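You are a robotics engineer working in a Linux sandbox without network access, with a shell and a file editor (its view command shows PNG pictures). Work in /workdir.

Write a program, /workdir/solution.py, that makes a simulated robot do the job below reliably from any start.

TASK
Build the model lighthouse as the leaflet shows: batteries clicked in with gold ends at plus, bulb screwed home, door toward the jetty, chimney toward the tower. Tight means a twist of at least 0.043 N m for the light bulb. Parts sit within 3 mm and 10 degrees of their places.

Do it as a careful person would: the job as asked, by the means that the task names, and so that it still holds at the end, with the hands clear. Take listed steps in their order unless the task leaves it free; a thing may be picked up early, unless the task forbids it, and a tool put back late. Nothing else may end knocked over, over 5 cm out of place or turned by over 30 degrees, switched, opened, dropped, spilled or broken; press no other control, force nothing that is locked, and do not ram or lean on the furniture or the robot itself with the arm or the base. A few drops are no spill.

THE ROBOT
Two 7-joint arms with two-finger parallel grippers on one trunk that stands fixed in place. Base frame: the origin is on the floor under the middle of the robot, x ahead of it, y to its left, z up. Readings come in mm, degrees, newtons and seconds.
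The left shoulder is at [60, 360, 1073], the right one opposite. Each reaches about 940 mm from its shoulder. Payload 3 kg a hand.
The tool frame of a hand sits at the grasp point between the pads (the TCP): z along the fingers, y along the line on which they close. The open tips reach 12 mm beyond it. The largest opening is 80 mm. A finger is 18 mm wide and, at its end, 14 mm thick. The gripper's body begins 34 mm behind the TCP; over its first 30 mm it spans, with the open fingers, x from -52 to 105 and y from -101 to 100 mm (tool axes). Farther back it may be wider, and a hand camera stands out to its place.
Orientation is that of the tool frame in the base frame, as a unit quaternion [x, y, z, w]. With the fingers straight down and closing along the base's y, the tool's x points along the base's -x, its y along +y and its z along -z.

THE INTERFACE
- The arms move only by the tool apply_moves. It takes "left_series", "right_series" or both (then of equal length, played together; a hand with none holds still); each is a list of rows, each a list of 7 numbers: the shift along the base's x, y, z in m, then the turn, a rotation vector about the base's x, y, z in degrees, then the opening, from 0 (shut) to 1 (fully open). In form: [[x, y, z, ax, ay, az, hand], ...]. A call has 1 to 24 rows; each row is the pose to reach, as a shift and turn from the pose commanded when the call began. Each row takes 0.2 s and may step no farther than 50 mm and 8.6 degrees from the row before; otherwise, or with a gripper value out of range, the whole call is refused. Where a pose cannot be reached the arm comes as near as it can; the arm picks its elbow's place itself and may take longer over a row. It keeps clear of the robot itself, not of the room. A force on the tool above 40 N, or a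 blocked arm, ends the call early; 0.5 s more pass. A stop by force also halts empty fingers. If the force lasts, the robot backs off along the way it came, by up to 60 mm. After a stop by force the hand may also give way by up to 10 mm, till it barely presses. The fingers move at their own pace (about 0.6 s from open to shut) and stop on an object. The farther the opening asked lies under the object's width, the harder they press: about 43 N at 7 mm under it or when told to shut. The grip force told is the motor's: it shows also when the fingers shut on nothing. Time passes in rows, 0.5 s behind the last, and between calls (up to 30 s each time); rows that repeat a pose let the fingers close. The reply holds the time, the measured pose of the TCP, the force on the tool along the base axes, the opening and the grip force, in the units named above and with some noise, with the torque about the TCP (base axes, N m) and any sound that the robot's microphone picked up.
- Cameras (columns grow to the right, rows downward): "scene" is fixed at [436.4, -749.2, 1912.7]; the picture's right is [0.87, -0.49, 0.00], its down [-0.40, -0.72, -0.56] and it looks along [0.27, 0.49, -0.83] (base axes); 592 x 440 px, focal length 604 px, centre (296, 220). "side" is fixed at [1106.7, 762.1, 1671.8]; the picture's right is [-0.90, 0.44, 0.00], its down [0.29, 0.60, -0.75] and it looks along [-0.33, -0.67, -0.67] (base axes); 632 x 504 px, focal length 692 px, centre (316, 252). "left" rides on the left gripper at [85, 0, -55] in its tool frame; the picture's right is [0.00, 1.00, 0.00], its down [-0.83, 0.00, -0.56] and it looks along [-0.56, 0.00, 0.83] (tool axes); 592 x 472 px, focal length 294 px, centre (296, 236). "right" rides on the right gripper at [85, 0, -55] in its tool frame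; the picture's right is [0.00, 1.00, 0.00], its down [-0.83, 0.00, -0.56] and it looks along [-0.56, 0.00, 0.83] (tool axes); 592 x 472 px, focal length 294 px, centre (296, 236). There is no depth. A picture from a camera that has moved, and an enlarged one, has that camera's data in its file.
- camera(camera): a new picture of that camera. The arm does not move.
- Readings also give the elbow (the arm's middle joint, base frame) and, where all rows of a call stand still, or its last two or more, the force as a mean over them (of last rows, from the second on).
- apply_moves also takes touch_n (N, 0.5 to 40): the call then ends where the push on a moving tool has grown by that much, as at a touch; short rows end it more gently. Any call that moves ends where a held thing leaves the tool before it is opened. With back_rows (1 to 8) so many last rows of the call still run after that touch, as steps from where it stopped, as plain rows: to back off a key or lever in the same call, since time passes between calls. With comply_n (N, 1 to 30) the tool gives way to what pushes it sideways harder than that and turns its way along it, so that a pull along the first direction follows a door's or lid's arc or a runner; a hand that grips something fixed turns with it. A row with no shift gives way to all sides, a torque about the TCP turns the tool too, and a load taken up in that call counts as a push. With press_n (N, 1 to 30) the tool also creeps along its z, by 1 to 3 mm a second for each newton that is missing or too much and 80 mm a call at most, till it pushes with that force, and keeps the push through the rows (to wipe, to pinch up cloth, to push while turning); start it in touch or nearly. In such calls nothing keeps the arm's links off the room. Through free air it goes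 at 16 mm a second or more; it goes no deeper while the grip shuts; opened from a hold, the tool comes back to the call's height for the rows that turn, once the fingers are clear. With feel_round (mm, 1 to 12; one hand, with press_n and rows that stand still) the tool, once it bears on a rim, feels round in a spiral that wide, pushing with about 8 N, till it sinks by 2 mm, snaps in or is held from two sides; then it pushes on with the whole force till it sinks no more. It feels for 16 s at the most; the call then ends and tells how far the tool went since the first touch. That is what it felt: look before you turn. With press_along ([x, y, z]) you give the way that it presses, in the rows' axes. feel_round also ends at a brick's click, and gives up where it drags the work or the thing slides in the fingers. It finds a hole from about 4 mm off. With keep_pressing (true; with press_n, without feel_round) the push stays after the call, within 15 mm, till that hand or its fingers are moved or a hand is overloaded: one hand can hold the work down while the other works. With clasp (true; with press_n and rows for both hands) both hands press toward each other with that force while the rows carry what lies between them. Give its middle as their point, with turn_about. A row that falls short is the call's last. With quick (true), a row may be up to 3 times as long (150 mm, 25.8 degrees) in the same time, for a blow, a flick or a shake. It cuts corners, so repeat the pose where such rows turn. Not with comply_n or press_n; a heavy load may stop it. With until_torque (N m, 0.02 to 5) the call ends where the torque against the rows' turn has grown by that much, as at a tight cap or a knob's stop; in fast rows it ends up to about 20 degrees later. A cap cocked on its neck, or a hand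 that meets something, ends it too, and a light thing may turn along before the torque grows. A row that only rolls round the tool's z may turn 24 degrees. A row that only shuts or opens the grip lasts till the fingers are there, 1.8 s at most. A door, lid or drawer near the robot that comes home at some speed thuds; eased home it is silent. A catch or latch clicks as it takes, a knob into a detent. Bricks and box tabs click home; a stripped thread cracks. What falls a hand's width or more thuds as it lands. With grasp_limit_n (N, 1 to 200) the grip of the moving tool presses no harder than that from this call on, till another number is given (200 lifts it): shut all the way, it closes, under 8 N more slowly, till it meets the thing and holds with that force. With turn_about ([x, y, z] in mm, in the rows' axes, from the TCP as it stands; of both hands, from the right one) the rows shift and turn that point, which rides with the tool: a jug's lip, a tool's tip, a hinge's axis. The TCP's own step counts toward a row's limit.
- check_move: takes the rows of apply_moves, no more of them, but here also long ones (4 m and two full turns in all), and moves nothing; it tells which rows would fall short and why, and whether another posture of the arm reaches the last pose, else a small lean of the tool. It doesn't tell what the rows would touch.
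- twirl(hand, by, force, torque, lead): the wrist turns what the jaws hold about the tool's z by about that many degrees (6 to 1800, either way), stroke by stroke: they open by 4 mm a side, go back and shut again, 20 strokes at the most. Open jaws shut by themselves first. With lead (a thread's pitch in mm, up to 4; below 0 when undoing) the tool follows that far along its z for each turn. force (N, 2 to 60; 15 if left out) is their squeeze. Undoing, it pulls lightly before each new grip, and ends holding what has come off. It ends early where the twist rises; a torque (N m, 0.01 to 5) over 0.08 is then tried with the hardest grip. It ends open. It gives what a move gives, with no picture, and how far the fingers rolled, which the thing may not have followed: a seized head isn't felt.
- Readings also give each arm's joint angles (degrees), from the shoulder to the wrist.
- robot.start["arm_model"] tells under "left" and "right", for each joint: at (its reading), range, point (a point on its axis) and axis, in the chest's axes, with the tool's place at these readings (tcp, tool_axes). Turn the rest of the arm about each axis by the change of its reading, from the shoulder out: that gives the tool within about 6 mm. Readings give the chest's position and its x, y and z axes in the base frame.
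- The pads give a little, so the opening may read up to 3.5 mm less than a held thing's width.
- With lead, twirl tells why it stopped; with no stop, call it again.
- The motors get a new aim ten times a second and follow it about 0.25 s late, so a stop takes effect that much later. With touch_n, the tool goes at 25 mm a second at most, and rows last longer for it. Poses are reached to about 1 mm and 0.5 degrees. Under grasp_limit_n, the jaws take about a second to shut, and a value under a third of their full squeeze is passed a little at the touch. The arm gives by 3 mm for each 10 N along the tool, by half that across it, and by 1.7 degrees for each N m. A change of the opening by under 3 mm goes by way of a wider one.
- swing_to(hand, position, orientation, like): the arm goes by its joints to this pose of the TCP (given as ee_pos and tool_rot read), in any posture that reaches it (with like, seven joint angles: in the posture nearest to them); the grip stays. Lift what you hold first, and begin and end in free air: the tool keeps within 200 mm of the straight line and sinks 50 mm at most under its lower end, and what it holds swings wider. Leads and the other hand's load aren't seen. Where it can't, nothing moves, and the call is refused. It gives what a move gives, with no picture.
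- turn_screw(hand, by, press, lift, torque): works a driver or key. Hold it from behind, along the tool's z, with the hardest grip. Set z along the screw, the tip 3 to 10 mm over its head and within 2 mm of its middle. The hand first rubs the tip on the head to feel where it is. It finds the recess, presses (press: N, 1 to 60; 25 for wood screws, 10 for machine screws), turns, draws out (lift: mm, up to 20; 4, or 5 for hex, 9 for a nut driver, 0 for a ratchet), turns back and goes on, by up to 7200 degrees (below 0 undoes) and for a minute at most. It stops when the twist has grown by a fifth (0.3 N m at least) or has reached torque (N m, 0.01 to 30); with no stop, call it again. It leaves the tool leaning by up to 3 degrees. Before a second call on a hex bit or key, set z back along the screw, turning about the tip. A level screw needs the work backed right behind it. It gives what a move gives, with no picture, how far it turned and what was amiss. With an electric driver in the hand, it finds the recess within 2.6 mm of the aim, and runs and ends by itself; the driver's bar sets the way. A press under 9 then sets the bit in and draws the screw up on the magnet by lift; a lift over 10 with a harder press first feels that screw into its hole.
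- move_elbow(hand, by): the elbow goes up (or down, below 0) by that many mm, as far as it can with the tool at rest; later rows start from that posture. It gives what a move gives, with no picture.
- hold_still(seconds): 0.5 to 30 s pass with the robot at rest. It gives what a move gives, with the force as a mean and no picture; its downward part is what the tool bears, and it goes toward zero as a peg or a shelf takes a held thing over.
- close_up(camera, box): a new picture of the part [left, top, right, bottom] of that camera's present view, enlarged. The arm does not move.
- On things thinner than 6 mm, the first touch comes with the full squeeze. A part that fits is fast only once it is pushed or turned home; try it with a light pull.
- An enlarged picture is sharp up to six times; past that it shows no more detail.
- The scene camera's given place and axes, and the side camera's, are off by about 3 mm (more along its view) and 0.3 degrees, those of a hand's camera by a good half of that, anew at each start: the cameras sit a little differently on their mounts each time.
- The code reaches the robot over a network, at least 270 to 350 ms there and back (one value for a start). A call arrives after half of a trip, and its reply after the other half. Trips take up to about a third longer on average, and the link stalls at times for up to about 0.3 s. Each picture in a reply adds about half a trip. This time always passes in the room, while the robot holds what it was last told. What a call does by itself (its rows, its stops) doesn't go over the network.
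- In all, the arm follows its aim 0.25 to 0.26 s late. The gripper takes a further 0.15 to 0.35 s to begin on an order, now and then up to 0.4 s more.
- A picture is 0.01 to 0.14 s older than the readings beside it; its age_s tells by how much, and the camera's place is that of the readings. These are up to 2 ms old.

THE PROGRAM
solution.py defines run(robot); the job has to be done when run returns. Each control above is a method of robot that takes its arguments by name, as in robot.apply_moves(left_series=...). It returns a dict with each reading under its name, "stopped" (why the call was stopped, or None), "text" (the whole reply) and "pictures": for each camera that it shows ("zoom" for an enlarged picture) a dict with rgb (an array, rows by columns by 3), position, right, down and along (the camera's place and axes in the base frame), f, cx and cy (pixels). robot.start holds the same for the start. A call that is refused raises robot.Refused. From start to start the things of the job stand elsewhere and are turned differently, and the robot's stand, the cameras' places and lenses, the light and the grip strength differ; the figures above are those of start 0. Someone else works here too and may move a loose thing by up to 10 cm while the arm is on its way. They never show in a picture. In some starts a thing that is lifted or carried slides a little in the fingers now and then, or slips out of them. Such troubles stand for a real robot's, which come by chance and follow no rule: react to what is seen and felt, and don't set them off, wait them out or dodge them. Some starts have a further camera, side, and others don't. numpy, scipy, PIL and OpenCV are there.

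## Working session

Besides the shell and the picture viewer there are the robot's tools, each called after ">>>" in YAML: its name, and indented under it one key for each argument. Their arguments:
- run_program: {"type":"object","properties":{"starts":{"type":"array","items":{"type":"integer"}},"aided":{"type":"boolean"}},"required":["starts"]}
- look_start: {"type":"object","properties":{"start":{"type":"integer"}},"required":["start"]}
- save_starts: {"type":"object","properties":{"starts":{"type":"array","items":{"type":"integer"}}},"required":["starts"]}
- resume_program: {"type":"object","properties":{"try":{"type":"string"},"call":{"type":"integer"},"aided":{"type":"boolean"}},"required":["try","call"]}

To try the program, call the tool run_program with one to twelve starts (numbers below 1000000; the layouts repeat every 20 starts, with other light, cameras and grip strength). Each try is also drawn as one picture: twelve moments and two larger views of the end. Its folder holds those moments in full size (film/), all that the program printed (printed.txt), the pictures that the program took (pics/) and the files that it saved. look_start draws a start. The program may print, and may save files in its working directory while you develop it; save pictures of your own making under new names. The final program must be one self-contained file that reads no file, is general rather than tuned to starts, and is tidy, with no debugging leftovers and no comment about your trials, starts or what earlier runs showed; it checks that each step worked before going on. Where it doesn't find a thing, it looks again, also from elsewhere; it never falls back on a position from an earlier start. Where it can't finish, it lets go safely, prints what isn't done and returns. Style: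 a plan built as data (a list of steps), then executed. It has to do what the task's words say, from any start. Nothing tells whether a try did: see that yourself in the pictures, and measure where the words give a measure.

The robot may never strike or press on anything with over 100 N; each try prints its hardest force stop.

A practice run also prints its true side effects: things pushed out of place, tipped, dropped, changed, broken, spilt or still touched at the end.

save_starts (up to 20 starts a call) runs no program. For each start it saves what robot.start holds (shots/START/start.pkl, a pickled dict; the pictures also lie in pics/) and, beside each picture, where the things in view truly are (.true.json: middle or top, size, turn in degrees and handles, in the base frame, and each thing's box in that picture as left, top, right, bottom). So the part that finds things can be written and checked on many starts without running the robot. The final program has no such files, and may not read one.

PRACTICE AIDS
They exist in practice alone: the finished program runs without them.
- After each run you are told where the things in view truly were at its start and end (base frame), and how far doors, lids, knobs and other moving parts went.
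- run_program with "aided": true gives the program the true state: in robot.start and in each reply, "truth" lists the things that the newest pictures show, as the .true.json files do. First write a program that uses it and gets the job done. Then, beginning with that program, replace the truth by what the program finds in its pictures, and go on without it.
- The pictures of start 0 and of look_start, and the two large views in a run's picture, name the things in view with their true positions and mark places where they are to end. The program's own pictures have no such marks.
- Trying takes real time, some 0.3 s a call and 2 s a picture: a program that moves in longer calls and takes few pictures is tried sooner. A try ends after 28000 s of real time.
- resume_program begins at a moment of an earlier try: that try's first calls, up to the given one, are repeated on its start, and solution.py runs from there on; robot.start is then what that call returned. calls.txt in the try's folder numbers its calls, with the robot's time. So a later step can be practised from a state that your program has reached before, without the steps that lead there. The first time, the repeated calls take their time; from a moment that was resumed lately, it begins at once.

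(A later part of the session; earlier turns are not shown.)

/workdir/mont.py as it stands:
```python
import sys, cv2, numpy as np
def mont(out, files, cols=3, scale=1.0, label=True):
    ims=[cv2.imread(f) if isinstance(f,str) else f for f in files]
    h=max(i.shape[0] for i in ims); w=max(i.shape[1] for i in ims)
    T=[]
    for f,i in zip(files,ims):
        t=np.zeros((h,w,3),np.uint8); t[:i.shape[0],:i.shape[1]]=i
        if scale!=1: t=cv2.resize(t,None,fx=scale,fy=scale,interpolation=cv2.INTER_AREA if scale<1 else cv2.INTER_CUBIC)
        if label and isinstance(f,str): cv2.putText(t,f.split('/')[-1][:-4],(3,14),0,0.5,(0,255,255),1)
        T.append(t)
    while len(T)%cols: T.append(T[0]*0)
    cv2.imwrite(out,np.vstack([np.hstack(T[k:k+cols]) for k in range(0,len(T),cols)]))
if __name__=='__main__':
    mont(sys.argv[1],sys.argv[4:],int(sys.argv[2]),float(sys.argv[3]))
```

>>> run_program:
  starts: [0,1,4,5]
  aided: true

```text
start 0: the program ran to its end; ended at 1275 s after 513 calls; force stops 0; side effects: none; picture: runs/030_start0/film.png
truly, at the start (base frame, mm): cottage middle [845.0, -290.0, 764.0], turned -90.0 degrees; cottage roof middle [755.0, -292.0, 768.0], turned -90.0 degrees; chimney middle [687.0, -355.0, 761.0], turned -90.0 degrees; jetty middle [683.0, -280.0, 754.0], turned -90.0 degrees; widest tower drum middle [850.0, 95.0, 760.0], turned -90.0 degrees; wide tower drum middle [760.0, 30.0, 760.0], turned -90.0 degrees; middling tower drum middle [825.0, 170.0, 760.0], turned -90.0 degrees; narrow tower drum middle [760.0, 108.0, 760.0], turned -90.0 degrees; narrowest tower drum middle [747.0, 175.0, 760.0], turned -90.0 degrees; gallery middle [850.0, 8.0, 755.0], turned -90.0 degrees; lantern middle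 [840.0, -390.0, 765.0], turned -90.0 degrees; lantern dome middle [765.0, -392.0, 766.0], turned -90.0 degrees; battery middle [690.0, 130.0, 756.0], turned -90.0 degrees; battery middle [690.0, 40.0, 756.0], turned -90.0 degrees; light bulb middle [695.0, -415.0, 766.0], turned -90.0 degrees; orange t-shirt middle [717.0, 315.0, 765.0]
truly, at the end (base frame, mm): cottage middle [761.0, -161.0, 788.0], turned -90.0 degrees; cottage roof middle [760.0, -161.0, 818.0], turned -90.0 degrees; chimney middle [761.0, -143.0, 841.0], turned -90.0 degrees; jetty middle [691.0, -155.0, 763.0], turned -90.0 degrees; widest tower drum middle [760.0, -69.0, 784.0], turned -80.0 degrees; wide tower drum middle [761.0, -68.0, 808.0], turned -79.0 degrees; middling tower drum middle [760.0, -69.0, 832.0], turned -141.0 degrees; narrow tower drum middle [760.0, -69.0, 856.0], turned -159.0 degrees; narrowest tower drum middle [761.0, -68.0, 879.0], turned 170.0 degrees; gallery middle [760.0, -69.0, 899.0], turned -64.0 degrees; lantern middle [760.0, -68.0, 916.0], turned -91.0 degrees; lantern dome middle [760.0, -68.0, 945.0], turned 40.0 degrees; battery middle [772.0, -162.0, 782.0], turned -91.0 degrees; battery middle [748.0, -162.0, 782.0], turned -91.0 degrees; light bulb middle [760.0, -68.0, 909.0], turned 43.0 degrees; teal t-shirt middle [698.0, -555.0, 762.0]
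1124s dome, attempt 1: dropped on purpose
1275s The lighthouse is built.

start 1: the program ran to its end; ended at 2645 s after 666 calls; force stops 0; side effects: none; picture: runs/030_start1/film.png
truly, at the start (base frame, mm): cottage middle [845.0, -290.0, 764.0], turned -90.0 degrees; cottage roof middle [755.0, -292.0, 768.0], turned -90.0 degrees; chimney middle [687.0, -355.0, 761.0], turned -90.0 degrees; jetty middle [683.0, -280.0, 754.0], turned -90.0 degrees; widest tower drum middle [850.0, 95.0, 760.0], turned -90.0 degrees; wide tower drum middle [760.0, 30.0, 760.0], turned -90.0 degrees; middling tower drum middle [825.0, 170.0, 760.0], turned -90.0 degrees; narrow tower drum middle [760.0, 108.0, 760.0], turned -90.0 degrees; narrowest tower drum middle [747.0, 175.0, 760.0], turned -90.0 degrees; gallery middle [850.0, 8.0, 755.0], turned -90.0 degrees; lantern middle [840.0, -390.0, 765.0], turned -90.0 degrees; lantern dome middle [765.0, -392.0, 766.0], turned -90.0 degrees; battery middle [690.0, 130.0, 756.0], turned -90.0 degrees; battery middle [690.0, 40.0, 756.0], turned -90.0 degrees; light bulb middle [695.0, -415.0, 766.0], turned -90.0 degrees; orange t-shirt middle [717.0, 315.0, 765.0]
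truly, at the end (base frame, mm): cottage middle [760.0, -163.0, 788.0], turned -90.0 degrees; cottage roof middle [760.0, -163.0, 818.0], turned -90.0 degrees; chimney middle [761.0, -145.0, 841.0], turned -91.0 degrees; jetty middle [691.0, -155.0, 763.0], turned -90.0 degrees; widest tower drum middle [761.0, -69.0, 784.0], turned -103.0 degrees; wide tower drum middle [761.0, -69.0, 808.0], turned -81.0 degrees; middling tower drum middle [761.0, -69.0, 832.0], turned -141.0 degrees; narrow tower drum middle [760.0, -68.0, 856.0], turned -159.0 degrees; narrowest tower drum middle [760.0, -69.0, 880.0], turned 160.0 degrees; gallery middle [760.0, -69.0, 899.0], turned -76.0 degrees; lantern middle [730.0, -297.0, 765.0], turned -43.0 degrees; lantern dome middle [765.0, -392.0, 766.0], turned -90.0 degrees; battery middle [772.0, -163.0, 782.0], turned -91.0 degrees; battery middle [748.0, -163.0, 782.0], turned -91.0 degrees; light bulb middle [761.0, -69.0, 909.0], turned 43.0 degrees; teal t-shirt middle [698.0, -555.0, 762.0]
507s widest drum, attempt 1: it isn't where it should be
1061s lantern, attempt 1: dropped on purpose
1157s lantern, attempt 2: it has shifted
1419s lantern, attempt 3: it isn't where it should be
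1542s lantern, attempt 4: no hand can take it from where it lies to its seat
1691s lantern, attempt 5: no hand can take it from where it lies to its seat
1812s lantern, attempt 6: no hand can take it from where it lies to its seat
2030s lantern, attempt 7: no hand can take it from where it lies to its seat
2318s lantern, attempt 8: it isn't where it should be
2431s lantern, attempt 9: no hand can take it from where it lies to its seat
2582s lantern, attempt 10: no hand can take it from where it lies to its seat
2582s Stopped: gave up on the lantern
2644s Not done: lantern, dome

start 4: the program ran to its end; ended at 1608 s after 557 calls; force stops 0; side effects: none; picture: runs/030_start4/film.png
truly, at the start (base frame, mm): cottage middle [845.0, -290.0, 764.0], turned -90.0 degrees; cottage roof middle [755.0, -292.0, 768.0], turned -90.0 degrees; chimney middle [687.0, -355.0, 761.0], turned -90.0 degrees; jetty middle [683.0, -280.0, 754.0], turned -90.0 degrees; widest tower drum middle [850.0, 95.0, 760.0], turned -90.0 degrees; wide tower drum middle [760.0, 30.0, 760.0], turned -90.0 degrees; middling tower drum middle [825.0, 170.0, 760.0], turned -90.0 degrees; narrow tower drum middle [760.0, 108.0, 760.0], turned -90.0 degrees; narrowest tower drum middle [747.0, 175.0, 760.0], turned -90.0 degrees; gallery middle [850.0, 8.0, 755.0], turned -90.0 degrees; lantern middle [840.0, -390.0, 765.0], turned -90.0 degrees; lantern dome middle [765.0, -392.0, 766.0], turned -90.0 degrees; battery middle [690.0, 130.0, 756.0], turned -90.0 degrees; battery middle [690.0, 40.0, 756.0], turned -90.0 degrees; light bulb middle [695.0, -415.0, 766.0], turned -90.0 degrees; orange t-shirt middle [717.0, 315.0, 765.0]
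truly, at the end (base frame, mm): cottage middle [762.0, -162.0, 788.0], turned -90.0 degrees; cottage roof middle [762.0, -163.0, 818.0], turned -90.0 degrees; chimney middle [762.0, -145.0, 841.0], turned -90.0 degrees; jetty middle [693.0, -155.0, 763.0], turned -90.0 degrees; widest tower drum middle [762.0, -68.0, 784.0], turned -79.0 degrees; wide tower drum middle [762.0, -68.0, 808.0], turned -79.0 degrees; middling tower drum middle [761.0, -68.0, 832.0], turned -129.0 degrees; narrow tower drum middle [762.0, -68.0, 856.0], turned -171.0 degrees; narrowest tower drum middle [761.0, -68.0, 879.0], turned 170.0 degrees; gallery middle [761.0, -68.0, 899.0], turned -65.0 degrees; lantern middle [762.0, -67.0, 916.0], turned -90.0 degrees; lantern dome middle [762.0, -68.0, 945.0], turned 130.0 degrees; battery middle [774.0, -162.0, 782.0], turned -90.0 degrees; battery middle [750.0, -162.0, 782.0], turned -90.0 degrees; light bulb middle [762.0, -68.0, 909.0], turned 43.0 degrees; teal t-shirt middle [698.0, -555.0, 762.0]
1040s dome, attempt 1: dropped on purpose
1187s dome, attempt 2: it doesn't sit in the fingers as it was taken
1362s dome, attempt 3: it doesn't sit in the fingers as it was taken
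1594s Stopped: the thing is out of the camera's sight
1608s The lighthouse is built.

start 5: the program ran to its end; ended at 2831 s after 730 calls; force stops 0; side effects: none; picture: runs/030_start5/film.png
truly, at the start (base frame, mm): cottage middle [845.0, -290.0, 764.0], turned -90.0 degrees; cottage roof middle [755.0, -292.0, 768.0], turned -90.0 degrees; chimney middle [687.0, -355.0, 761.0], turned -90.0 degrees; jetty middle [683.0, -280.0, 754.0], turned -90.0 degrees; widest tower drum middle [850.0, 95.0, 760.0], turned -90.0 degrees; wide tower drum middle [760.0, 30.0, 760.0], turned -90.0 degrees; middling tower drum middle [825.0, 170.0, 760.0], turned -90.0 degrees; narrow tower drum middle [760.0, 108.0, 760.0], turned -90.0 degrees; narrowest tower drum middle [747.0, 175.0, 760.0], turned -90.0 degrees; gallery middle [850.0, 8.0, 755.0], turned -90.0 degrees; lantern middle [840.0, -390.0, 765.0], turned -90.0 degrees; lantern dome middle [765.0, -392.0, 766.0], turned -90.0 degrees; battery middle [690.0, 130.0, 756.0], turned -90.0 degrees; battery middle [690.0, 40.0, 756.0], turned -90.0 degrees; light bulb middle [695.0, -415.0, 766.0], turned -90.0 degrees; model island middle [740.0, -120.0, 825.0], turned -90.0 degrees
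truly, at the end (base frame, mm): cottage middle [760.0, -162.0, 788.0], turned -90.0 degrees; cottage roof middle [759.0, -161.0, 818.0], turned -90.0 degrees; chimney middle [759.0, -144.0, 841.0], turned -90.0 degrees; jetty middle [690.0, -154.0, 763.0], turned -90.0 degrees; widest tower drum middle [760.0, -68.0, 784.0], turned -79.0 degrees; wide tower drum middle [759.0, -68.0, 808.0], turned -71.0 degrees; middling tower drum middle [760.0, -68.0, 832.0], turned -141.0 degrees; narrow tower drum middle [760.0, -68.0, 856.0], turned -160.0 degrees; narrowest tower drum middle [760.0, -68.0, 880.0], turned 159.0 degrees; gallery middle [759.0, -68.0, 899.0], turned -65.0 degrees; lantern middle [839.0, -389.0, 765.0], turned -100.0 degrees; lantern dome middle [765.0, -392.0, 766.0], turned -90.0 degrees; battery middle [747.0, -162.0, 782.0], turned -90.0 degrees; battery middle [771.0, -162.0, 782.0], turned -90.0 degrees; light bulb middle [760.0, -68.0, 909.0], turned 42.0 degrees; teal t-shirt middle [698.0, -555.0, 762.0]
251s battery, attempt 1: the right arm stopped: stopped in row 8 (right hand): the held thing left the tool; the commanded pose is now the measured one
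355s battery, attempt 2: no hand can take it from where it lies to its seat
755s roof, attempt 1: the right arm stopped: stopped in row 9 (right hand): the held thing left the tool; the commanded pose is now the measured one
1411s lantern, attempt 1: the right arm stopped: stopped in row 7 (right hand): the held thing left the tool; the commanded pose is now the measured one
1516s lantern, attempt 2: no hand can take it from where it lies to its seat
1646s lantern, attempt 3: it isn't where it should be
1770s lantern, attempt 4: no hand can take it from where it lies to its seat
1956s lantern, attempt 5: it has shifted
2071s lantern, attempt 6: no hand can take it from where it lies to its seat
2218s lantern, attempt 7: no hand can take it from where it lies to its seat
2357s lantern, attempt 8: no hand can take it from where it lies to its seat
2502s lantern, attempt 9: no hand can take it from where it lies to its seat
2816s lantern, attempt 10: it has shifted
2816s Stopped: gave up on the lantern
2831s Not done: lantern, dome
```

```bash
cd /workdir; cat lg.sh; grep -nE "PRINT|PLAN|lantern" runs/030_start5/log.txt | awk -F: '$1>0' | sed -n '/PLAN lantern/,$p' | cut -c1-190 | head -120
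```

```text
#!/bin/bash
# lg.sh RUN START [from-regex] [n lines] : condensed log
f=$(ls -d /workdir/runs/$(printf %03d $1)_start$2)/log.txt
grep -v -E 'mv . (move|settle)' $f | sed -e 's/[a-z]* joints allow.*\]//' -e 's/the force on the tool changed by.*/TOUCH/' -e 's/stopped in row [0-9]* ([a-z]* hand): //' | awk -v r="${3:-.}" 'f||$0~r{f=1;print}' | head -${4:-100} | cut -c1-190
656:1374/484 PLAN lantern right 38 cost 2.3 rise 0.0 [ 839.1 -387.9  776.5  130.    -0.    15. ] [758.9 -66.6 927.8 130.1   0.   15. ] seat
658:1380/486   LOC 239 grip lantern q0.80 c1.00 [ 839.9 -390.1  747.6] d [-0.2 -1.1 -0. ] [0. 0. 0.] 0.4s
666:1392/494   LOC 240 grip lantern q0.82 c1.00 [ 840.  -390.3  747.6] d [ 0.1 -0.2 -0. ] [ 0.  0. -0.] 0.4s
669:1411/496 PRINT lantern, attempt 1: the right arm stopped: stopped in row 7 (right hand): the held thing left the tool; the commanded pose is now the measured one
674:1421/501   TRUE lantern [839.0, -389.0, 765.0] -100.0 0
675:1421/501   LOC 241 find_again lantern q0.34 c1.00 [759.8 -67.9 901.6] d [-0.1 -0.1 -0.3] [ 0.   0.1 -0. ] 0.5s
676:1421/501   LOC 242 find_again lantern q0.53 c1.00 [761.5 -70.3 899.7] d [ 3.5 -5.1 -2.5] [8.5 6.3 0. ] 0.5s
679:1425/505   LOC 244 identify lantern q0.80 c1.00 [ 838.7 -388.7  747.6] d [1.  0.5 0. ] [0. 0. 0.] 0.4s
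680:1425/505   LOC 245 identify lantern q0.79 c1.00 [ 838.7 -388.7  747.6] d [-1.   0.5  0. ] [0. 0. 0.] 0.4s
681:1425/505   LOC 246 identify lantern q0.49 c1.00 [ 821.  -387.3  766.6] d [ 1.4 -0.5  0. ] [-0.   0.  -1.8] 0.4s
682:1425/505   LOC 247 identify lantern q0.57 c1.00 [ 821.  -387.8  768. ] d [ 1.4 -0.9  1.2] [-0.3  1.  -1.3] 0.4s
683:1425/506   LOC 248 identify lantern q0.31 c1.00 [ 873.3 -501.4  747.6] d [-0.4 -2.2  0. ] [0. 0. 0.] 0.4s
684:1425/506   LOC 249 identify lantern q0.36 c1.00 [ 874.3 -498.4  746.8] d [-0.3  0.4 -0.8] [ 1.6 -3.  -0. ] 0.4s
685:1425/506   LOC 250 identify lantern q0.31 c1.00 [ 873.5 -499.2  747.6] d [-0.2  0.1  0. ] [ 0.  0. -0.] 0.3s
686:1425/506   LOC 251 identify lantern q0.35 c1.00 [ 875.9 -501.4  749. ] d [ 0.5 -0.8  1.3] [-4.7 -5.9 -0. ] 0.3s
687:1425/506   LOC 252 identify lantern q0.38 c1.00 [ 852.8 -510.1  766.6] d [-0.3 -0.4  0. ] [ 0.   0.  -1.9] 0.3s
688:1425/506   LOC 253 identify lantern q0.40 c1.00 [ 852.9 -509.4  766.8] d [-0.3 -0.5  0.6] [-0.2 -1.1 -4.7] 0.3s
689:1425/506   LOC 254 identify lantern q0.37 c1.00 [ 874.7 -498.6  747.1] d [ 0.2  0.3 -0.5] [ 0.9 -3.7  0. ] 0.4s
690:1425/506   LOC 255 identify lantern q0.34 c1.00 [ 874.3 -496.   751.3] d [ 1.3  0.5 -0.5] [-8.8  1.2  1.2] 0.4s
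691:1425/506   LOC 256 identify lantern q0.36 c1.00 [ 870.9 -495.2  751.9] d [ 0.6  0.5 -0.4] [ 2.4 -4.6 -3. ] 0.5s
692:1425/506   LOC 257 identify lantern q0.34 c1.00 [ 870.6 -499.5  751.8] d [ 1.3  0.8 -0.3] [ 4.9 -1.6 -2. ] 0.4s
693:1425/506   LOC 258 identify lantern q0.34 c1.00 [ 875.2 -500.2  751.1] d [ 0.1  0.7 -0.6] [12.1 -5.2  2.6] 0.4s
694:1425/506   LOC 259 identify lantern q0.34 c1.00 [ 874.2 -499.4  750.1] d [-5.1  0.2 -2.5] [ 6.5 -4.   4.7] 0.4s
695:1425/506   LOC 260 identify lantern q0.42 c1.00 [ 874.3 -496.9  751.2] d [-5.3 -0.4 -1.7] [ 1.  -5.2 -2.2] 0.4s
698:1448/510   LOC 261 identify lantern q0.28 c1.00 [734.2 248.2 747.6] d [-2.3  1.7  0. ] [0. 0. 0.] 0.4s
699:1448/510   LOC 262 identify lantern q0.39 c1.00 [733.2 248.5 748.2] d [-2.3  0.7  0.5] [4.  3.1 0. ] 0.4s
700:1448/510   LOC 263 identify lantern q0.79 c1.00 [767.5 200.2 766.6] d [-1.1 -1.3  0. ] [-0.  -0.  -2.3] 0.3s
701:1448/510   LOC 264 identify lantern q0.28 c1.00 [734.2 248.2 747.6] d [-2.3  1.7  0. ] [0. 0. 0.] 0.4s
702:1448/510   LOC 265 identify lantern q0.40 c1.00 [733.2 248.5 748.2] d [-2.3  0.7  0.5] [4.  3.1 0. ] 0.4s
703:1448/511   LOC 266 identify lantern q0.27 c1.00 [783.1 398.7 747.6] d [-3.4  6.1  0. ] [ 0. -0.  0.] 0.4s
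704:1448/511   LOC 267 identify lantern q0.29 c1.00 [784.1 396.4 749. ] d [-3.4  2.1  1.3] [ 5.9 -3.5 -0. ] 0.3s
705:1448/511   LOC 268 identify lantern q0.45 c1.00 [801.  388.3 766.6] d [-0.5  0.6  0. ] [-0.  -0.   2.1] 0.3s
706:1448/511   LOC 269 identify lantern q0.66 c1.00 [801.5 387.5 768.2] d [0.2 0.4 0.4] [-0.4 -3.8  0.5] 0.3s
707:1448/511   LOC 270 identify lantern q0.56 c1.00 [801.5 387.4 768.1] d [-0.1 -0.1 -0. ] [ 0.   0.  -0.2] 0.3s
708:1448/511   LOC 271 identify lantern q0.63 c1.00 [801.2 385.8 770.8] d [-0.3 -1.7 -1.4] [-0.3 -1.7  0.9] 0.3s
709:1448/511   LOC 272 identify lantern q0.62 c1.00 [801.2 385.8 770.6] d [-0.3 -1.7 -1.4] [ -1.4 -15.9  -0.5] 0.3s
710:1448/511   LOC 273 identify lantern q0.63 c1.00 [801.2 386.2 770.8] d [-0.3 -1.4 -1.3] [ -1.1 -14.5   0.7] 0.3s
711:1448/511   LOC 274 identify lantern q0.55 c1.00 [801.2 386.  770.8] d [-0.4 -1.4 -1.4] [ 0.1  1.3 -1.7] 0.3s
712:1448/511   LOC 275 identify lantern q0.45 c1.00 [801.1 384.4 769.5] d [-0.4 -3.  -2.9] [ 1.2 15.2 -2. ] 0.4s
713:1448/511   LOC 276 identify lantern q0.42 c1.00 [801.  386.1 771.1] d [-0.5 -1.3 -1.5] [ 1.3 13.2  1.5] 0.4s
714:1448/512   LOC 277 identify lantern q0.50 c1.00 [718.7 -70.6 790.6] d [-0.7  0.2 -0. ] [0.  0.  0.9] 0.4s
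715:1448/512   LOC 278 identify lantern q0.54 c1.00 [719.4 -71.4 790.2] d [ 0.  -0.3  0.4] [ 0.3  2.7 -0.6] 0.4s
716:1448/512   LOC 279 identify lantern q0.50 c1.00 [718.7 -70.6 790.6] d [-0.7  0.2 -0. ] [0.  0.  0.9] 0.4s
717:1448/512   LOC 280 identify lantern q0.54 c1.00 [719.4 -71.4 790.2] d [ 0.  -0.3  0.4] [ 0.3  2.7 -0.6] 0.4s
718:1448/512   LOC 281 identify lantern q0.45 c1.00 [717.5 -86.3 775.6] d [-0.  -4.9  0. ] [0.  0.  5.3] 0.4s
719:1448/512   LOC 282 identify lantern q0.51 c1.00 [716.6 -84.5 777. ] d [-0.8 -2.   3. ] [0.6 5.5 1.6] 0.4s
720:1448/512   LOC 283 identify lantern q0.29 c1.00 [ 678.8 -128.5  766.6] d [ 1.4  0.3 -0. ] [0.  0.  0.6] 0.4s
721:1448/512   LOC 284 identify lantern q0.64 c1.00 [ 673.4 -127.3  763.7] d [-3.6  0.2  1.1] [ 1.  13.7  4.8] 0.4s
722:1448/512   LOC 285 identify lantern q0.34 c1.00 [ 686.9 -125.   771.6] d [-5.5 -3.6  0. ] [-0.  0. -0.] 0.4s
723:1448/512   LOC 286 identify lantern q0.37 c1.00 [ 686.  -122.9  773.1] d [-3.9 -0.4  1.3] [-3.4  8.5  0. ] 0.4s
724:1448/512   LOC 287 identify lantern q0.33 c1.00 [ 698.7 -108.7  756.6] d [ 2.3 -5.2  0. ] [0. 0. 0.] 0.4s
725:1448/512   LOC 288 identify lantern q0.38 c1.00 [ 691.7 -104.8  757.2] d [-0.9 -0.1  0.2] [-4.1 13.  -0. ] 0.4s
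726:1448/512   LOC 289 identify lantern q0.81 c1.00 [ 673.5 -127.6  764. ] d [ 0.1 -0.3  0.3] [-0.   0.1  0. ] 0.3s
727:1448/512   LOC 290 identify lantern q0.66 c1.00 [ 674.3 -127.4  767.3] d [ 0.9 -0.  -0.3] [-0.6  0.7 -4.2] 0.3s
728:1448/512   LOC 291 identify lantern q0.82 c1.00 [ 674.3 -127.5  767.4] d [ 0.9 -0.1 -0.2] [ -0.3 -15.2  -3.4] 0.3s
729:1448/512   LOC 292 identify lantern q0.82 c1.00 [ 674.3 -127.4  767.3] d [ 0.9 -0.  -0.3] [  0.2 -15.1   3.4] 0.3s
730:1448/512   LOC 293 identify lantern q0.82 c1.00 [ 674.4 -127.6  767.6] d [ 1.  -0.2 -0. ] [0.6 0.8 4.2] 0.3s
731:1448/512   LOC 294 identify lantern q0.65 c1.00 [ 674.3 -127.4  767.4] d [ 0.9 -0.  -0.3] [ 0.3 15.7  0.9] 0.3s
732:1448/512   LOC 295 identify lantern q0.66 c1.00 [ 674.3 -127.4  767.4] d [ 0.9 -0.  -0.3] [-0.1 15.6 -0.9] 0.3s
733:1448/513   LOC 296 identify lantern q0.39 c1.00 [ 704.8 -121.5  790.6] d [-2.6 -4.9  0. ] [-0.   0.   1.4] 0.4s
734:1448/513   LOC 297 identify lantern q0.59 c1.00 [ 706.8 -120.6  794.5] d [-0.5 -3.7  5.5] [0.2 5.3 0.1] 0.4s
735:1448/513   LOC 298 identify lantern q0.48 c1.00 [718.8 -68.8 790.6] d [-0.6  1.9 -0. ] [0.  0.  0.6] 0.4s
736:1448/513   LOC 299 identify lantern q0.54 c1.00 [719.4 -71.5 790.2] d [ 0.  -0.3  0.4] [ 0.3  2.7 -0.6] 0.4s
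737:1448/513   LOC 300 identify lantern q0.40 c1.00 [717.5 -77.5 775.6] d [ 0.   4.9 -0. ] [-0.  0.  2.] 0.3s
738:1448/513   LOC 301 identify lantern q0.57 c1.00 [716.6 -84.3 777.1] d [-0.7 -2.   3. ] [0.5 5.  2.2] 0.3s
739:1448/513   LOC 302 identify lantern q0.26 c1.00 [ 678.8 -130.4  766.6] d [ 1.3  0.1 -0. ] [0.  0.  1.7] 0.3s
740:1448/513   LOC 303 identify lantern q0.50 c1.00 [ 673.4 -129.3  763.6] d [-3.6  0.2  1.1] [ 1.  13.8  4.9] 0.4s
741:1448/513   LOC 304 identify lantern q0.32 c1.00 [ 687.  -123.3  771.6] d [-5.5  4.1 -0. ] [-0.  0. -0.] 0.4s
742:1448/513   LOC 305 identify lantern q0.37 c1.00 [ 686.6 -126.   769.4] d [-4.9  2.2 -2.2] [-2.8  3.5 -0. ] 0.4s
743:1448/513   LOC 306 identify lantern q0.31 c1.00 [ 698.9 -108.6  756.6] d [ 2.4 -5.2  0. ] [0. 0. 0.] 0.4s
744:1448/513   LOC 307 identify lantern q0.35 c1.00 [ 691.8 -103.8  757.4] d [-0.8 -0.4  0.4] [ 0.2 12.9  0. ] 0.3s
745:1448/513   LOC 308 identify lantern q0.56 c1.00 [716.6 -84.4 777.1] d [-0.  -0.1  0.1] [ 0.   0.2 -0.1] 0.3s
746:1448/513   LOC 309 identify lantern q0.55 c1.00 [716.9 -82.9 778.9] d [ 0.2  1.4 -2.1] [ 0.  -0.5 -1.8] 0.4s
747:1448/513   LOC 310 identify lantern q0.52 c1.00 [712.  -81.5 777.3] d [-4.2  2.  -1.2] [ 0.2 -7.1  0.6] 0.4s
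748:1448/513   LOC 311 identify lantern q0.52 c1.00 [712.8 -84.  780.4] d [-3.5 -0.4  1.9] [ 0.5 -6.2  4.7] 0.4s
749:1448/513   LOC 312 identify lantern q0.59 c1.00 [717.6 -83.9 779.9] d [ 1.   1.2 -1.9] [-0.1 -1.1 -1.2] 0.4s
750:1448/513   LOC 313 identify lantern q0.38 c1.00 [720.6 -84.9 785.6] d [ 4.  -1.9  2. ] [-0.2  7.5  3.9] 0.4s
751:1448/513   LOC 314 identify lantern q0.28 c1.00 [717.1 -83.1 780.8] d [ 0.4  1.3 -2. ] [0.4 9.4 0.4] 0.3s
752:1448/514   LOC 315 identify lantern q0.72 c1.00 [675.1 262.8 766.6] d [-1.2  0.4  0. ] [ 0. -0. -2.] 0.3s
753:1448/514   LOC 316 identify lantern q0.75 c1.00 [675.2 262.8 767.1] d [-1.1  0.4  0.5] [ 0.  -0.1 -1.9] 0.3s
754:1448/514   LOC 317 identify lantern q0.76 c1.00 [716.4 200.1 766.6] d [-0.1  0.6  0. ] [-0.  -0.  -2.4] 0.3s
755:1448/514   LOC 318 identify lantern q0.73 c1.00 [674.9 263.  766.7] d [-0.2  0.2  0.1] [ 0. -0.  0.] 0.3s
756:1448/514   LOC 319 identify lantern q0.47 c1.00 [675.5 262.8 771.2] d [0.3 0.  0.2] [-10.6   7.6   1.3] 0.3s
757:1448/514   LOC 320 identify lantern q0.72 c1.00 [674.5 263.2 770.9] d [-0.7  0.5  0.4] [ 1.3 -0.9 -0.4] 0.3s
758:1448/514   LOC 321 identify lantern q0.69 c1.00 [675.1 262.7 770.6] d [-0.1 -0.   0.1] [13.1 -9.2 -1.3] 0.3s
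759:1448/514   LOC 322 identify lantern q0.69 c1.00 [674.4 263.2 770.8] d [-0.8  0.5  0.3] [11.6 -8.4  1. ] 0.3s
760:1448/514   LOC 323 identify lantern q0.61 c1.00 [674.5 263.3 770.8] d [-0.7  0.5  0.2] [-1.3  1.  -0.3] 0.3s
761:1448/514   LOC 324 identify lantern q0.41 c1.00 [675.5 262.8 771.2] d [ 0.4  0.1 -0. ] [-11.8   8.1  -1. ] 0.3s
765:1516/519   LOC 325 identify lantern q0.53 c1.00 [ 744.5 -124.8  790.6] d [-2.1 -0.4  0. ] [-0.  -0.  -4.3] 0.5s
766:1516/519   LOC 326 identify lantern q0.68 c1.00 [ 744.7 -124.3  791.4] d [-2.   0.1  0.1] [-2.5 -0.2 -4. ] 0.5s
767:1516/519   LOC 327 identify lantern q0.55 c1.00 [ 744.2 -124.8  775.6] d [-0.6 -0.4 -0. ] [-0.  -0.  -3.6] 0.5s
768:1516/519   LOC 328 identify lantern q0.78 c1.00 [ 744.3 -124.8  776.5] d [-0.6 -0.4  0.1] [-2.9 -0.1 -3.3] 0.5s
769:1516/519   LOC 329 identify lantern q0.50 c1.00 [ 744.4 -124.9  790.6] d [-2.1 -0.5  0. ] [-0.  -0.  -4.7] 0.5s
770:1516/519   LOC 330 identify lantern q0.68 c1.00 [ 744.8 -124.2  791.3] d [-2.1  0.2  0.3] [-1.4 -0.1 -3.1] 0.5s
771:1516/519   LOC 331 identify lantern q0.32 c1.00 [ 776.4 -107.3  771.6] d [1.3 0.1 0. ] [0. 0. 0.] 0.5s
772:1516/519   LOC 332 identify lantern q0.45 c1.00 [ 774.6 -109.   771.6] d [ 0.5 -1.4 -0. ] [-0.6  3.5 -0. ] 0.5s
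773:1516/519   LOC 333 identify lantern q0.57 c1.00 [ 744.2 -125.1  776.9] d [-0.1 -0.3  0.1] [-0.9  0.  -0. ] 0.4s
774:1516/519   LOC 334 identify lantern q0.32 c1.00 [ 743.8 -123.   775.2] d [-0.1  1.2 -0. ] [-0.1  0.3 -1.3] 0.6s
775:1516/519   LOC 335 identify lantern q0.42 c1.00 [ 743.9 -125.4  779.4] d [-0.1 -0.6  0.7] [-2.4 -0.  -0.4] 0.5s
776:1516/519   LOC 336 identify lantern q0.54 c1.00 [ 744.  -126.3  782.4] d [-0.  -1.6  0.1] [ 2.9 -0.3 -2.9] 0.4s
777:1516/519   LOC 337 identify lantern q0.48 c1.00 [ 744.6 -128.3  784.5] d [ 0.1 -4.1  0.2] [5.1 0.1 0.8] 0.5s
778:1516/519   LOC 338 identify lantern q0.56 c1.00 [ 744.  -126.4  782.3] d [ 0.1 -1.8 -0.1] [2.2 0.1 0.7] 0.5s
779:1516/519   LOC 339 identify lantern q0.36 c1.00 [ 743.4 -117.4  778.9] d [1.5 7.2 0.6] [-1.7  0.7 -8.2] 0.6s
780:1516/520   LOC 340 identify lantern q0.46 c1.00 [ 798.2 -101.6  790.6] d [ 0.1  3.2 -0. ] [ 0.  -0.  -3.1] 0.5s
781:1516/520   LOC 341 identify lantern q0.88 c1.00 [ 799.2 -104.6  791.9] d [ 1.1  0.1 -0.1] [ 0.3 -4.8 -2.9] 0.6s
782:1516/520   LOC 342 identify lantern q0.80 c1.00 [ 738.8 -124.6  790.6] d [-0.6 -0.2  0. ] [-0.  -0.  -1.8] 0.5s
783:1516/520   LOC 343 identify lantern q0.47 c1.00 [ 768.  -124.9  775.6] d [ 0.2 -0.5  0. ] [ 0.   0.  -0.5] 0.5s
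784:1516/520   LOC 344 identify lantern q0.68 c1.00 [ 768.3 -124.3  776.4] d [1.  0.1 0.1] [-2.4 -0.1 -2.1] 0.5s
785:1516/520   LOC 345 identify lantern q0.48 c1.00 [ 800.8 -128.9  766.6] d [-5.3  0.7 -0. ] [-0.  -0.   0.6] 0.5s
786:1516/520   LOC 346 identify lantern q0.74 c1.00 [ 807.4 -128.9  765. ] d [1.2 0.5 0.1] [-0.  -5.8  0. ] 0.5s
787:1516/520   LOC 347 identify lantern q0.37 c1.00 [ 780.4 -108.4  756.6] d [-0.7 -1.   0. ] [ 0. -0. -0.] 0.5s
788:1516/520   LOC 348 identify lantern q0.35 c1.00 [ 780.8 -108.1  757.2] d [-0.5 -0.9  0.6] [ 0.7 -0.5 -0. ] 0.5s
789:1516/520   LOC 349 identify lantern q0.33 c1.00 [ 782.2 -107.4  771.6] d [ 1.1 -0.  -0. ] [ 0.  0. -0.] 0.6s
790:1516/520   LOC 350 identify lantern q0.40 c1.00 [ 780.3 -107.3  772.5] d [ 0.1 -0.2  0.9] [1.1 3.  0. ] 0.6s
791:1516/520 PRINT lantern, attempt 2: no hand can take it from where it lies to its seat
794:1571/523   LOC 351 find_again lantern q0.29 c1.00 [759.8 -67.9 901.3] d [-0.  -0.3 -0.6] [0.3 0.1 0. ] 0.4s
795:1571/523   LOC 352 find_again lantern q0.55 c1.00 [761.7 -70.4 899.6] d [ 3.8 -5.2 -2.6] [8.7 6.9 0. ] 0.4s
798:1576/527   LOC 354 identify lantern q0.80 c1.00 [ 838.5 -388.6  747.6] d [ 0.8 -0.1  0. ] [0. 0. 0.] 0.3s
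799:1576/527   LOC 355 identify lantern q0.80 c1.00 [ 838.5 -388.6  747.6] d [ 0.8 -0.1  0. ] [0. 0. 0.] 0.4s
800:1576/527   LOC 356 identify lantern q0.53 c1.00 [ 821.6 -389.9  766.6] d [ 2.  -1.9  0. ] [-0.   0.  -1.8] 0.4s
```

```bash
cd /workdir; cat om.py; python3 om.py 4 0.7 30:5:244,263,291,316,328,341,342,354; grep -nE "PRINT|PLAN|TRUE lantern|DROPPED" runs/030_start1/log.txt | sed -n '/PLAN lantern/,$p' | cut -c1-190
```

```text
import sys,cv2,glob
from mont import mont
# om.py cols scale run:start:n,n ...
ims=[]
for a in sys.argv[3:]:
    r,s,ns=a.split(':')
    for n in ns.split(','):
        im=cv2.imread(f'runs/{int(r):03d}_start{s}/o{int(n):03d}.jpg'); cv2.putText(im,'s'+s,(3,45),0,0.7,(0,255,255),2); ims.append(im)
mont('v/a.png',ims,int(sys.argv[1]),float(sys.argv[2]))
497:1022/399 PLAN lantern right 38 cost 2.3 rise 0.0 [ 838.9 -390.7  776.1  -10.    -0.    -8. ] [759.9 -69.3 927.4  59.9  -0.   -8. ] seat
510:1061/410 DROPPED lantern [ 692.2 -281.3  772.6]
511:1061/410 PRINT lantern, attempt 1: dropped on purpose
516:1070/415   TRUE lantern [730.0, -297.0, 765.0] -43.0 0
573:1098/426 PLAN lantern left 38 cost 6.2 rise 0.0 [ 646.1 -131.9  777.  -182.1   -2.7   54.4] [758.6 -67.2 928.8 -40.1   0.  -22. ] seat
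583:1157/433 PRINT lantern, attempt 2: it has shifted
795:1334/469 PLAN lantern left 38 cost 14.2 rise 0.0 [692.4 -70.2 794.4  -7.    2.2 -35.4] [ 758.5  -69.3  928.1 -160.1    0.    48. ] seat
800:1419/472 PRINT lantern, attempt 3: it isn't where it should be
928:1542/499 PRINT lantern, attempt 4: no hand can take it from where it lies to its seat
1026:1691/521 PRINT lantern, attempt 5: no hand can take it from where it lies to its seat
1126:1812/543 PRINT lantern, attempt 6: no hand can take it from where it lies to its seat
1343:2030/578 PRINT lantern, attempt 7: no hand can take it from where it lies to its seat
1565:2254/614 PLAN lantern left 38 cost 19.6 rise 0.0 [768.2 226.8 776.7 -90.8   4.4 -18.3] [ 754.9  -70.6  926.5 -160.1    0.    72. ] seat
1569:2318/616 PRINT lantern, attempt 8: it isn't where it should be
1674:2431/641 PRINT lantern, attempt 9: no hand can take it from where it lies to its seat
1796:2582/664 PRINT lantern, attempt 10: no hand can take it from where it lies to its seat
1797:2582/664 PRINT Stopped: gave up on the lantern
1800:2644/666 PRINT Not done: lantern, dome
```

View /workdir/v/a.png

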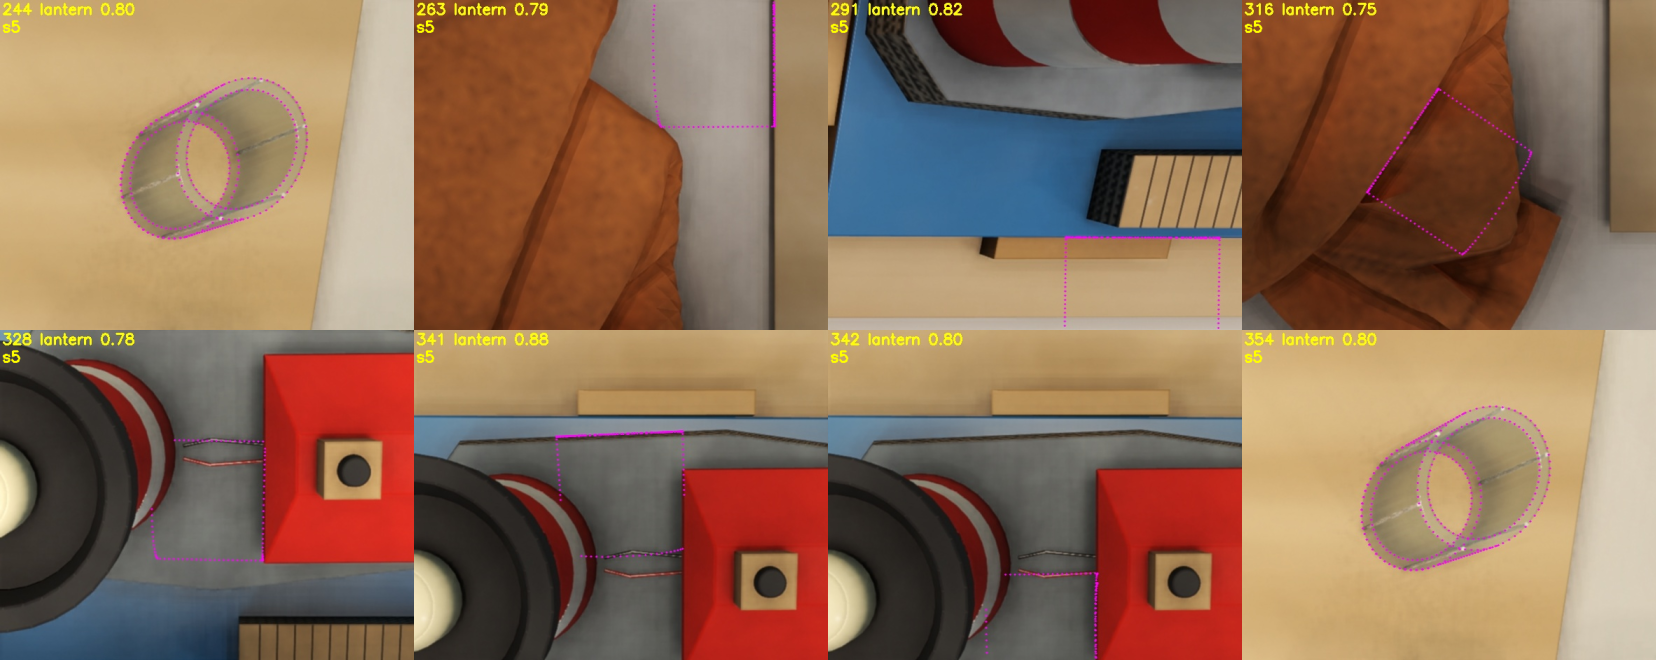

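```bash
cd /workdir; cat dev/e8.py; echo ------; cat dev/base.py | head -60; ls runs/030_start5 | head -5; ls runs/030_start5/pics | wc -l; ls runs/030_start5/pics | sed -n 1,12p; head -5 runs/030_start5/calls.txt | cut -c1-200; df -h /workdir | tail -1; ls -d runs/02[4-9]*/pics | head
```

```text
def run(robot):
    b=Bot(robot); h='right'; post=[760,-68]
    b.open={'left':1,'right':0}
    try:
        for by,f,t in ((1440,10,.06),(90,10,.06),(90,10,.06),(90,15,.075),(90,15,.1),(90,15,.15),(90,15,.25),(90,15,.4)):
            r=b.call('twirl',hand=h,by=by,force=f,torque=t,lead=1.8)
            print(by,f,t,r['time_s'],extra(r),r['right_ee_pos'],r['right_joint angles'][6])
            b.cmd[h]=b.pose(h)
            truth(b,['bulb'])
        pic=b.shot(h,'f'); b.zoom(h,pic,b.pose(h)[0]+[0,0,-12],35,'bulb_in')
    finally: b.save()
------
import numpy as np, pickle, time, cv2
from scipy.spatial.transform import Rotation as Rot
np.set_printoptions(precision=2, suppress=True, linewidth=160)
def toolR(yaw=0., lean=0., head=0.):
    """fingers down; rolled by yaw about vertical, then leaned by lean toward heading head"""
    R0=np.diag([-1.,1.,-1.])
    h=np.radians(head)
    ax=np.array([np.sin(h),-np.cos(h),0])
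    return Rot.from_rotvec(ax*np.radians(lean)).as_matrix()@Rot.from_euler('z',yaw,degrees=True).as_matrix()@R0
class Bot:
    def __init__(s,robot):
        s.r=robot; s.last=robot.start; s.open={'left':1.,'right':1.}; s.log=[]; s.cmd={h:s.pose(h) for h in s.open}
    def pose(s,h):
        return np.array(s.last[h+'_ee_pos'],float), Rot.from_quat(s.last[h+'_tool_rot']).as_matrix()
    def call(s,name,**k):
        r=getattr(s.r,name)(**k)
        if 'left_ee_pos' in r: s.last=r
        return r
    def move(s,h,p=None,R=None,op=None,step=40.,rstep=8.,hold=0,**k):
        p0,R0=s.cmd[h]
        p=p0 if p is None else np.array(p,float); R=R0 if R is None else R
        if op is not None: s.open[h]=op
        rv=Rot.from_matrix(R@R0.T).as_rotvec(degrees=True); d=p-p0
        n=max(1,int(np.ceil(max(np.linalg.norm(d)/step,np.linalg.norm(rv)/rstep))))
        while n+hold>24:
            f=20/n
            r=s.call('apply_moves',**{h+'_series':[list(d*i/n/1000)+list(rv*i/n)+[s.open[h]] for i in range(1,21)]},**k)
            if r['stopped']: s.cmd[h]=s.pose(h); return r
            s.cmd[h]=(p0+d*f,Rot.from_rotvec(rv*f,degrees=True).as_matrix()@R0)
            return s.move(h,p,R,op,step,rstep,hold,**k)
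        rows=[list(d*i/n/1000)+list(rv*i/n)+[s.open[h]] for i in range(1,n+1)]
        rows+=[rows[-1]]*hold
        r=s.call('apply_moves',**{h+'_series':rows},**k)
        p1,R1=s.pose(h)
        s.cmd[h]=(p1,R1) if r['stopped'] or np.linalg.norm(p1-p)>6 or 'press_n' in k or 'comply_n' in k else (p,R)
        print('mv',p,'e',p1-p,'F',r[h+'_contact_force'],'w',r[h+'_gripper_width'],'q4 %.0f'%r[h+'_joint angles'][3],*extra(r))
        return r
    def keep(s,tag,pic):
        s.log.append((tag,pic,{k:v for k,v in s.last.items() if k not in('pictures','text','arm_model')}))
    def shot(s,cam,tag=''):
        p=s.call('camera',camera=cam)['pictures'][cam]; s.keep(tag,p); return p
    def zoom(s,cam,pic,X,rad,tag=''):
        u,z=proj(pic,np.array(X,float)); r=rad*pic['f']/z
        H,W=pic['rgb'].shape[:2]
        b=[max(0,u[0]-r*W/H),max(0,u[1]-r),min(W,u[0]+r*W/H),min(H,u[1]+r)]
        p=s.r.close_up(camera=cam,box=[int(round(v)) for v in b])['pictures']['zoom']; s.keep(tag,p); return p
    def save(s,f='log.pkl'):
        pickle.dump(s.log,open(f,'wb'))
def proj(pic,X):
    d=X-pic['position']; z=d@pic['along']
    return np.stack([pic['cx']+pic['f']*(d@pic['right'])/z,pic['cy']+pic['f']*(d@pic['down'])/z],-1),z
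def ray(pic,u):
    u=np.asarray(u,float)
    return np.asarray(pic['along'])+((u[...,0:1]-pic['cx'])*pic['right']+(u[...,1:2]-pic['cy'])*pic['down'])/pic['f']
def onz(pic,u,z):
    d=ray(pic,u); return pic['position']+d*((z-pic['position'][2])/d[...,2:3])

def extra(r):
    return [l.replace('the force on the tool changed by as much as was asked; the commanded pose now lies on the row\'s line, as far along as the tool got','TOUCH') for l in r['text'].split('\n') if l.strip() and not l.startswith(('left_','right_','chest','time_s','left joints','right joints'))]

calls.txt
film
film.png
log.txt
o001.jpg
604
000_left.json
000_left.png
000_right.json
000_right.png
000_scene.json
000_scene.png
000_side.json
000_side.png
005_right.json
005_right.png
006_zoom.json
006_zoom.png
1 3.6 s apply_moves
2 8.9 s apply_moves
3 10.8 s apply_moves
4 11.1 s camera
5 13.1 s close_up
/dev/vda        252G  2.8G   79G   4% /ls: cannot access 'runs/02[4-9]*/pics': No such file or directory
```

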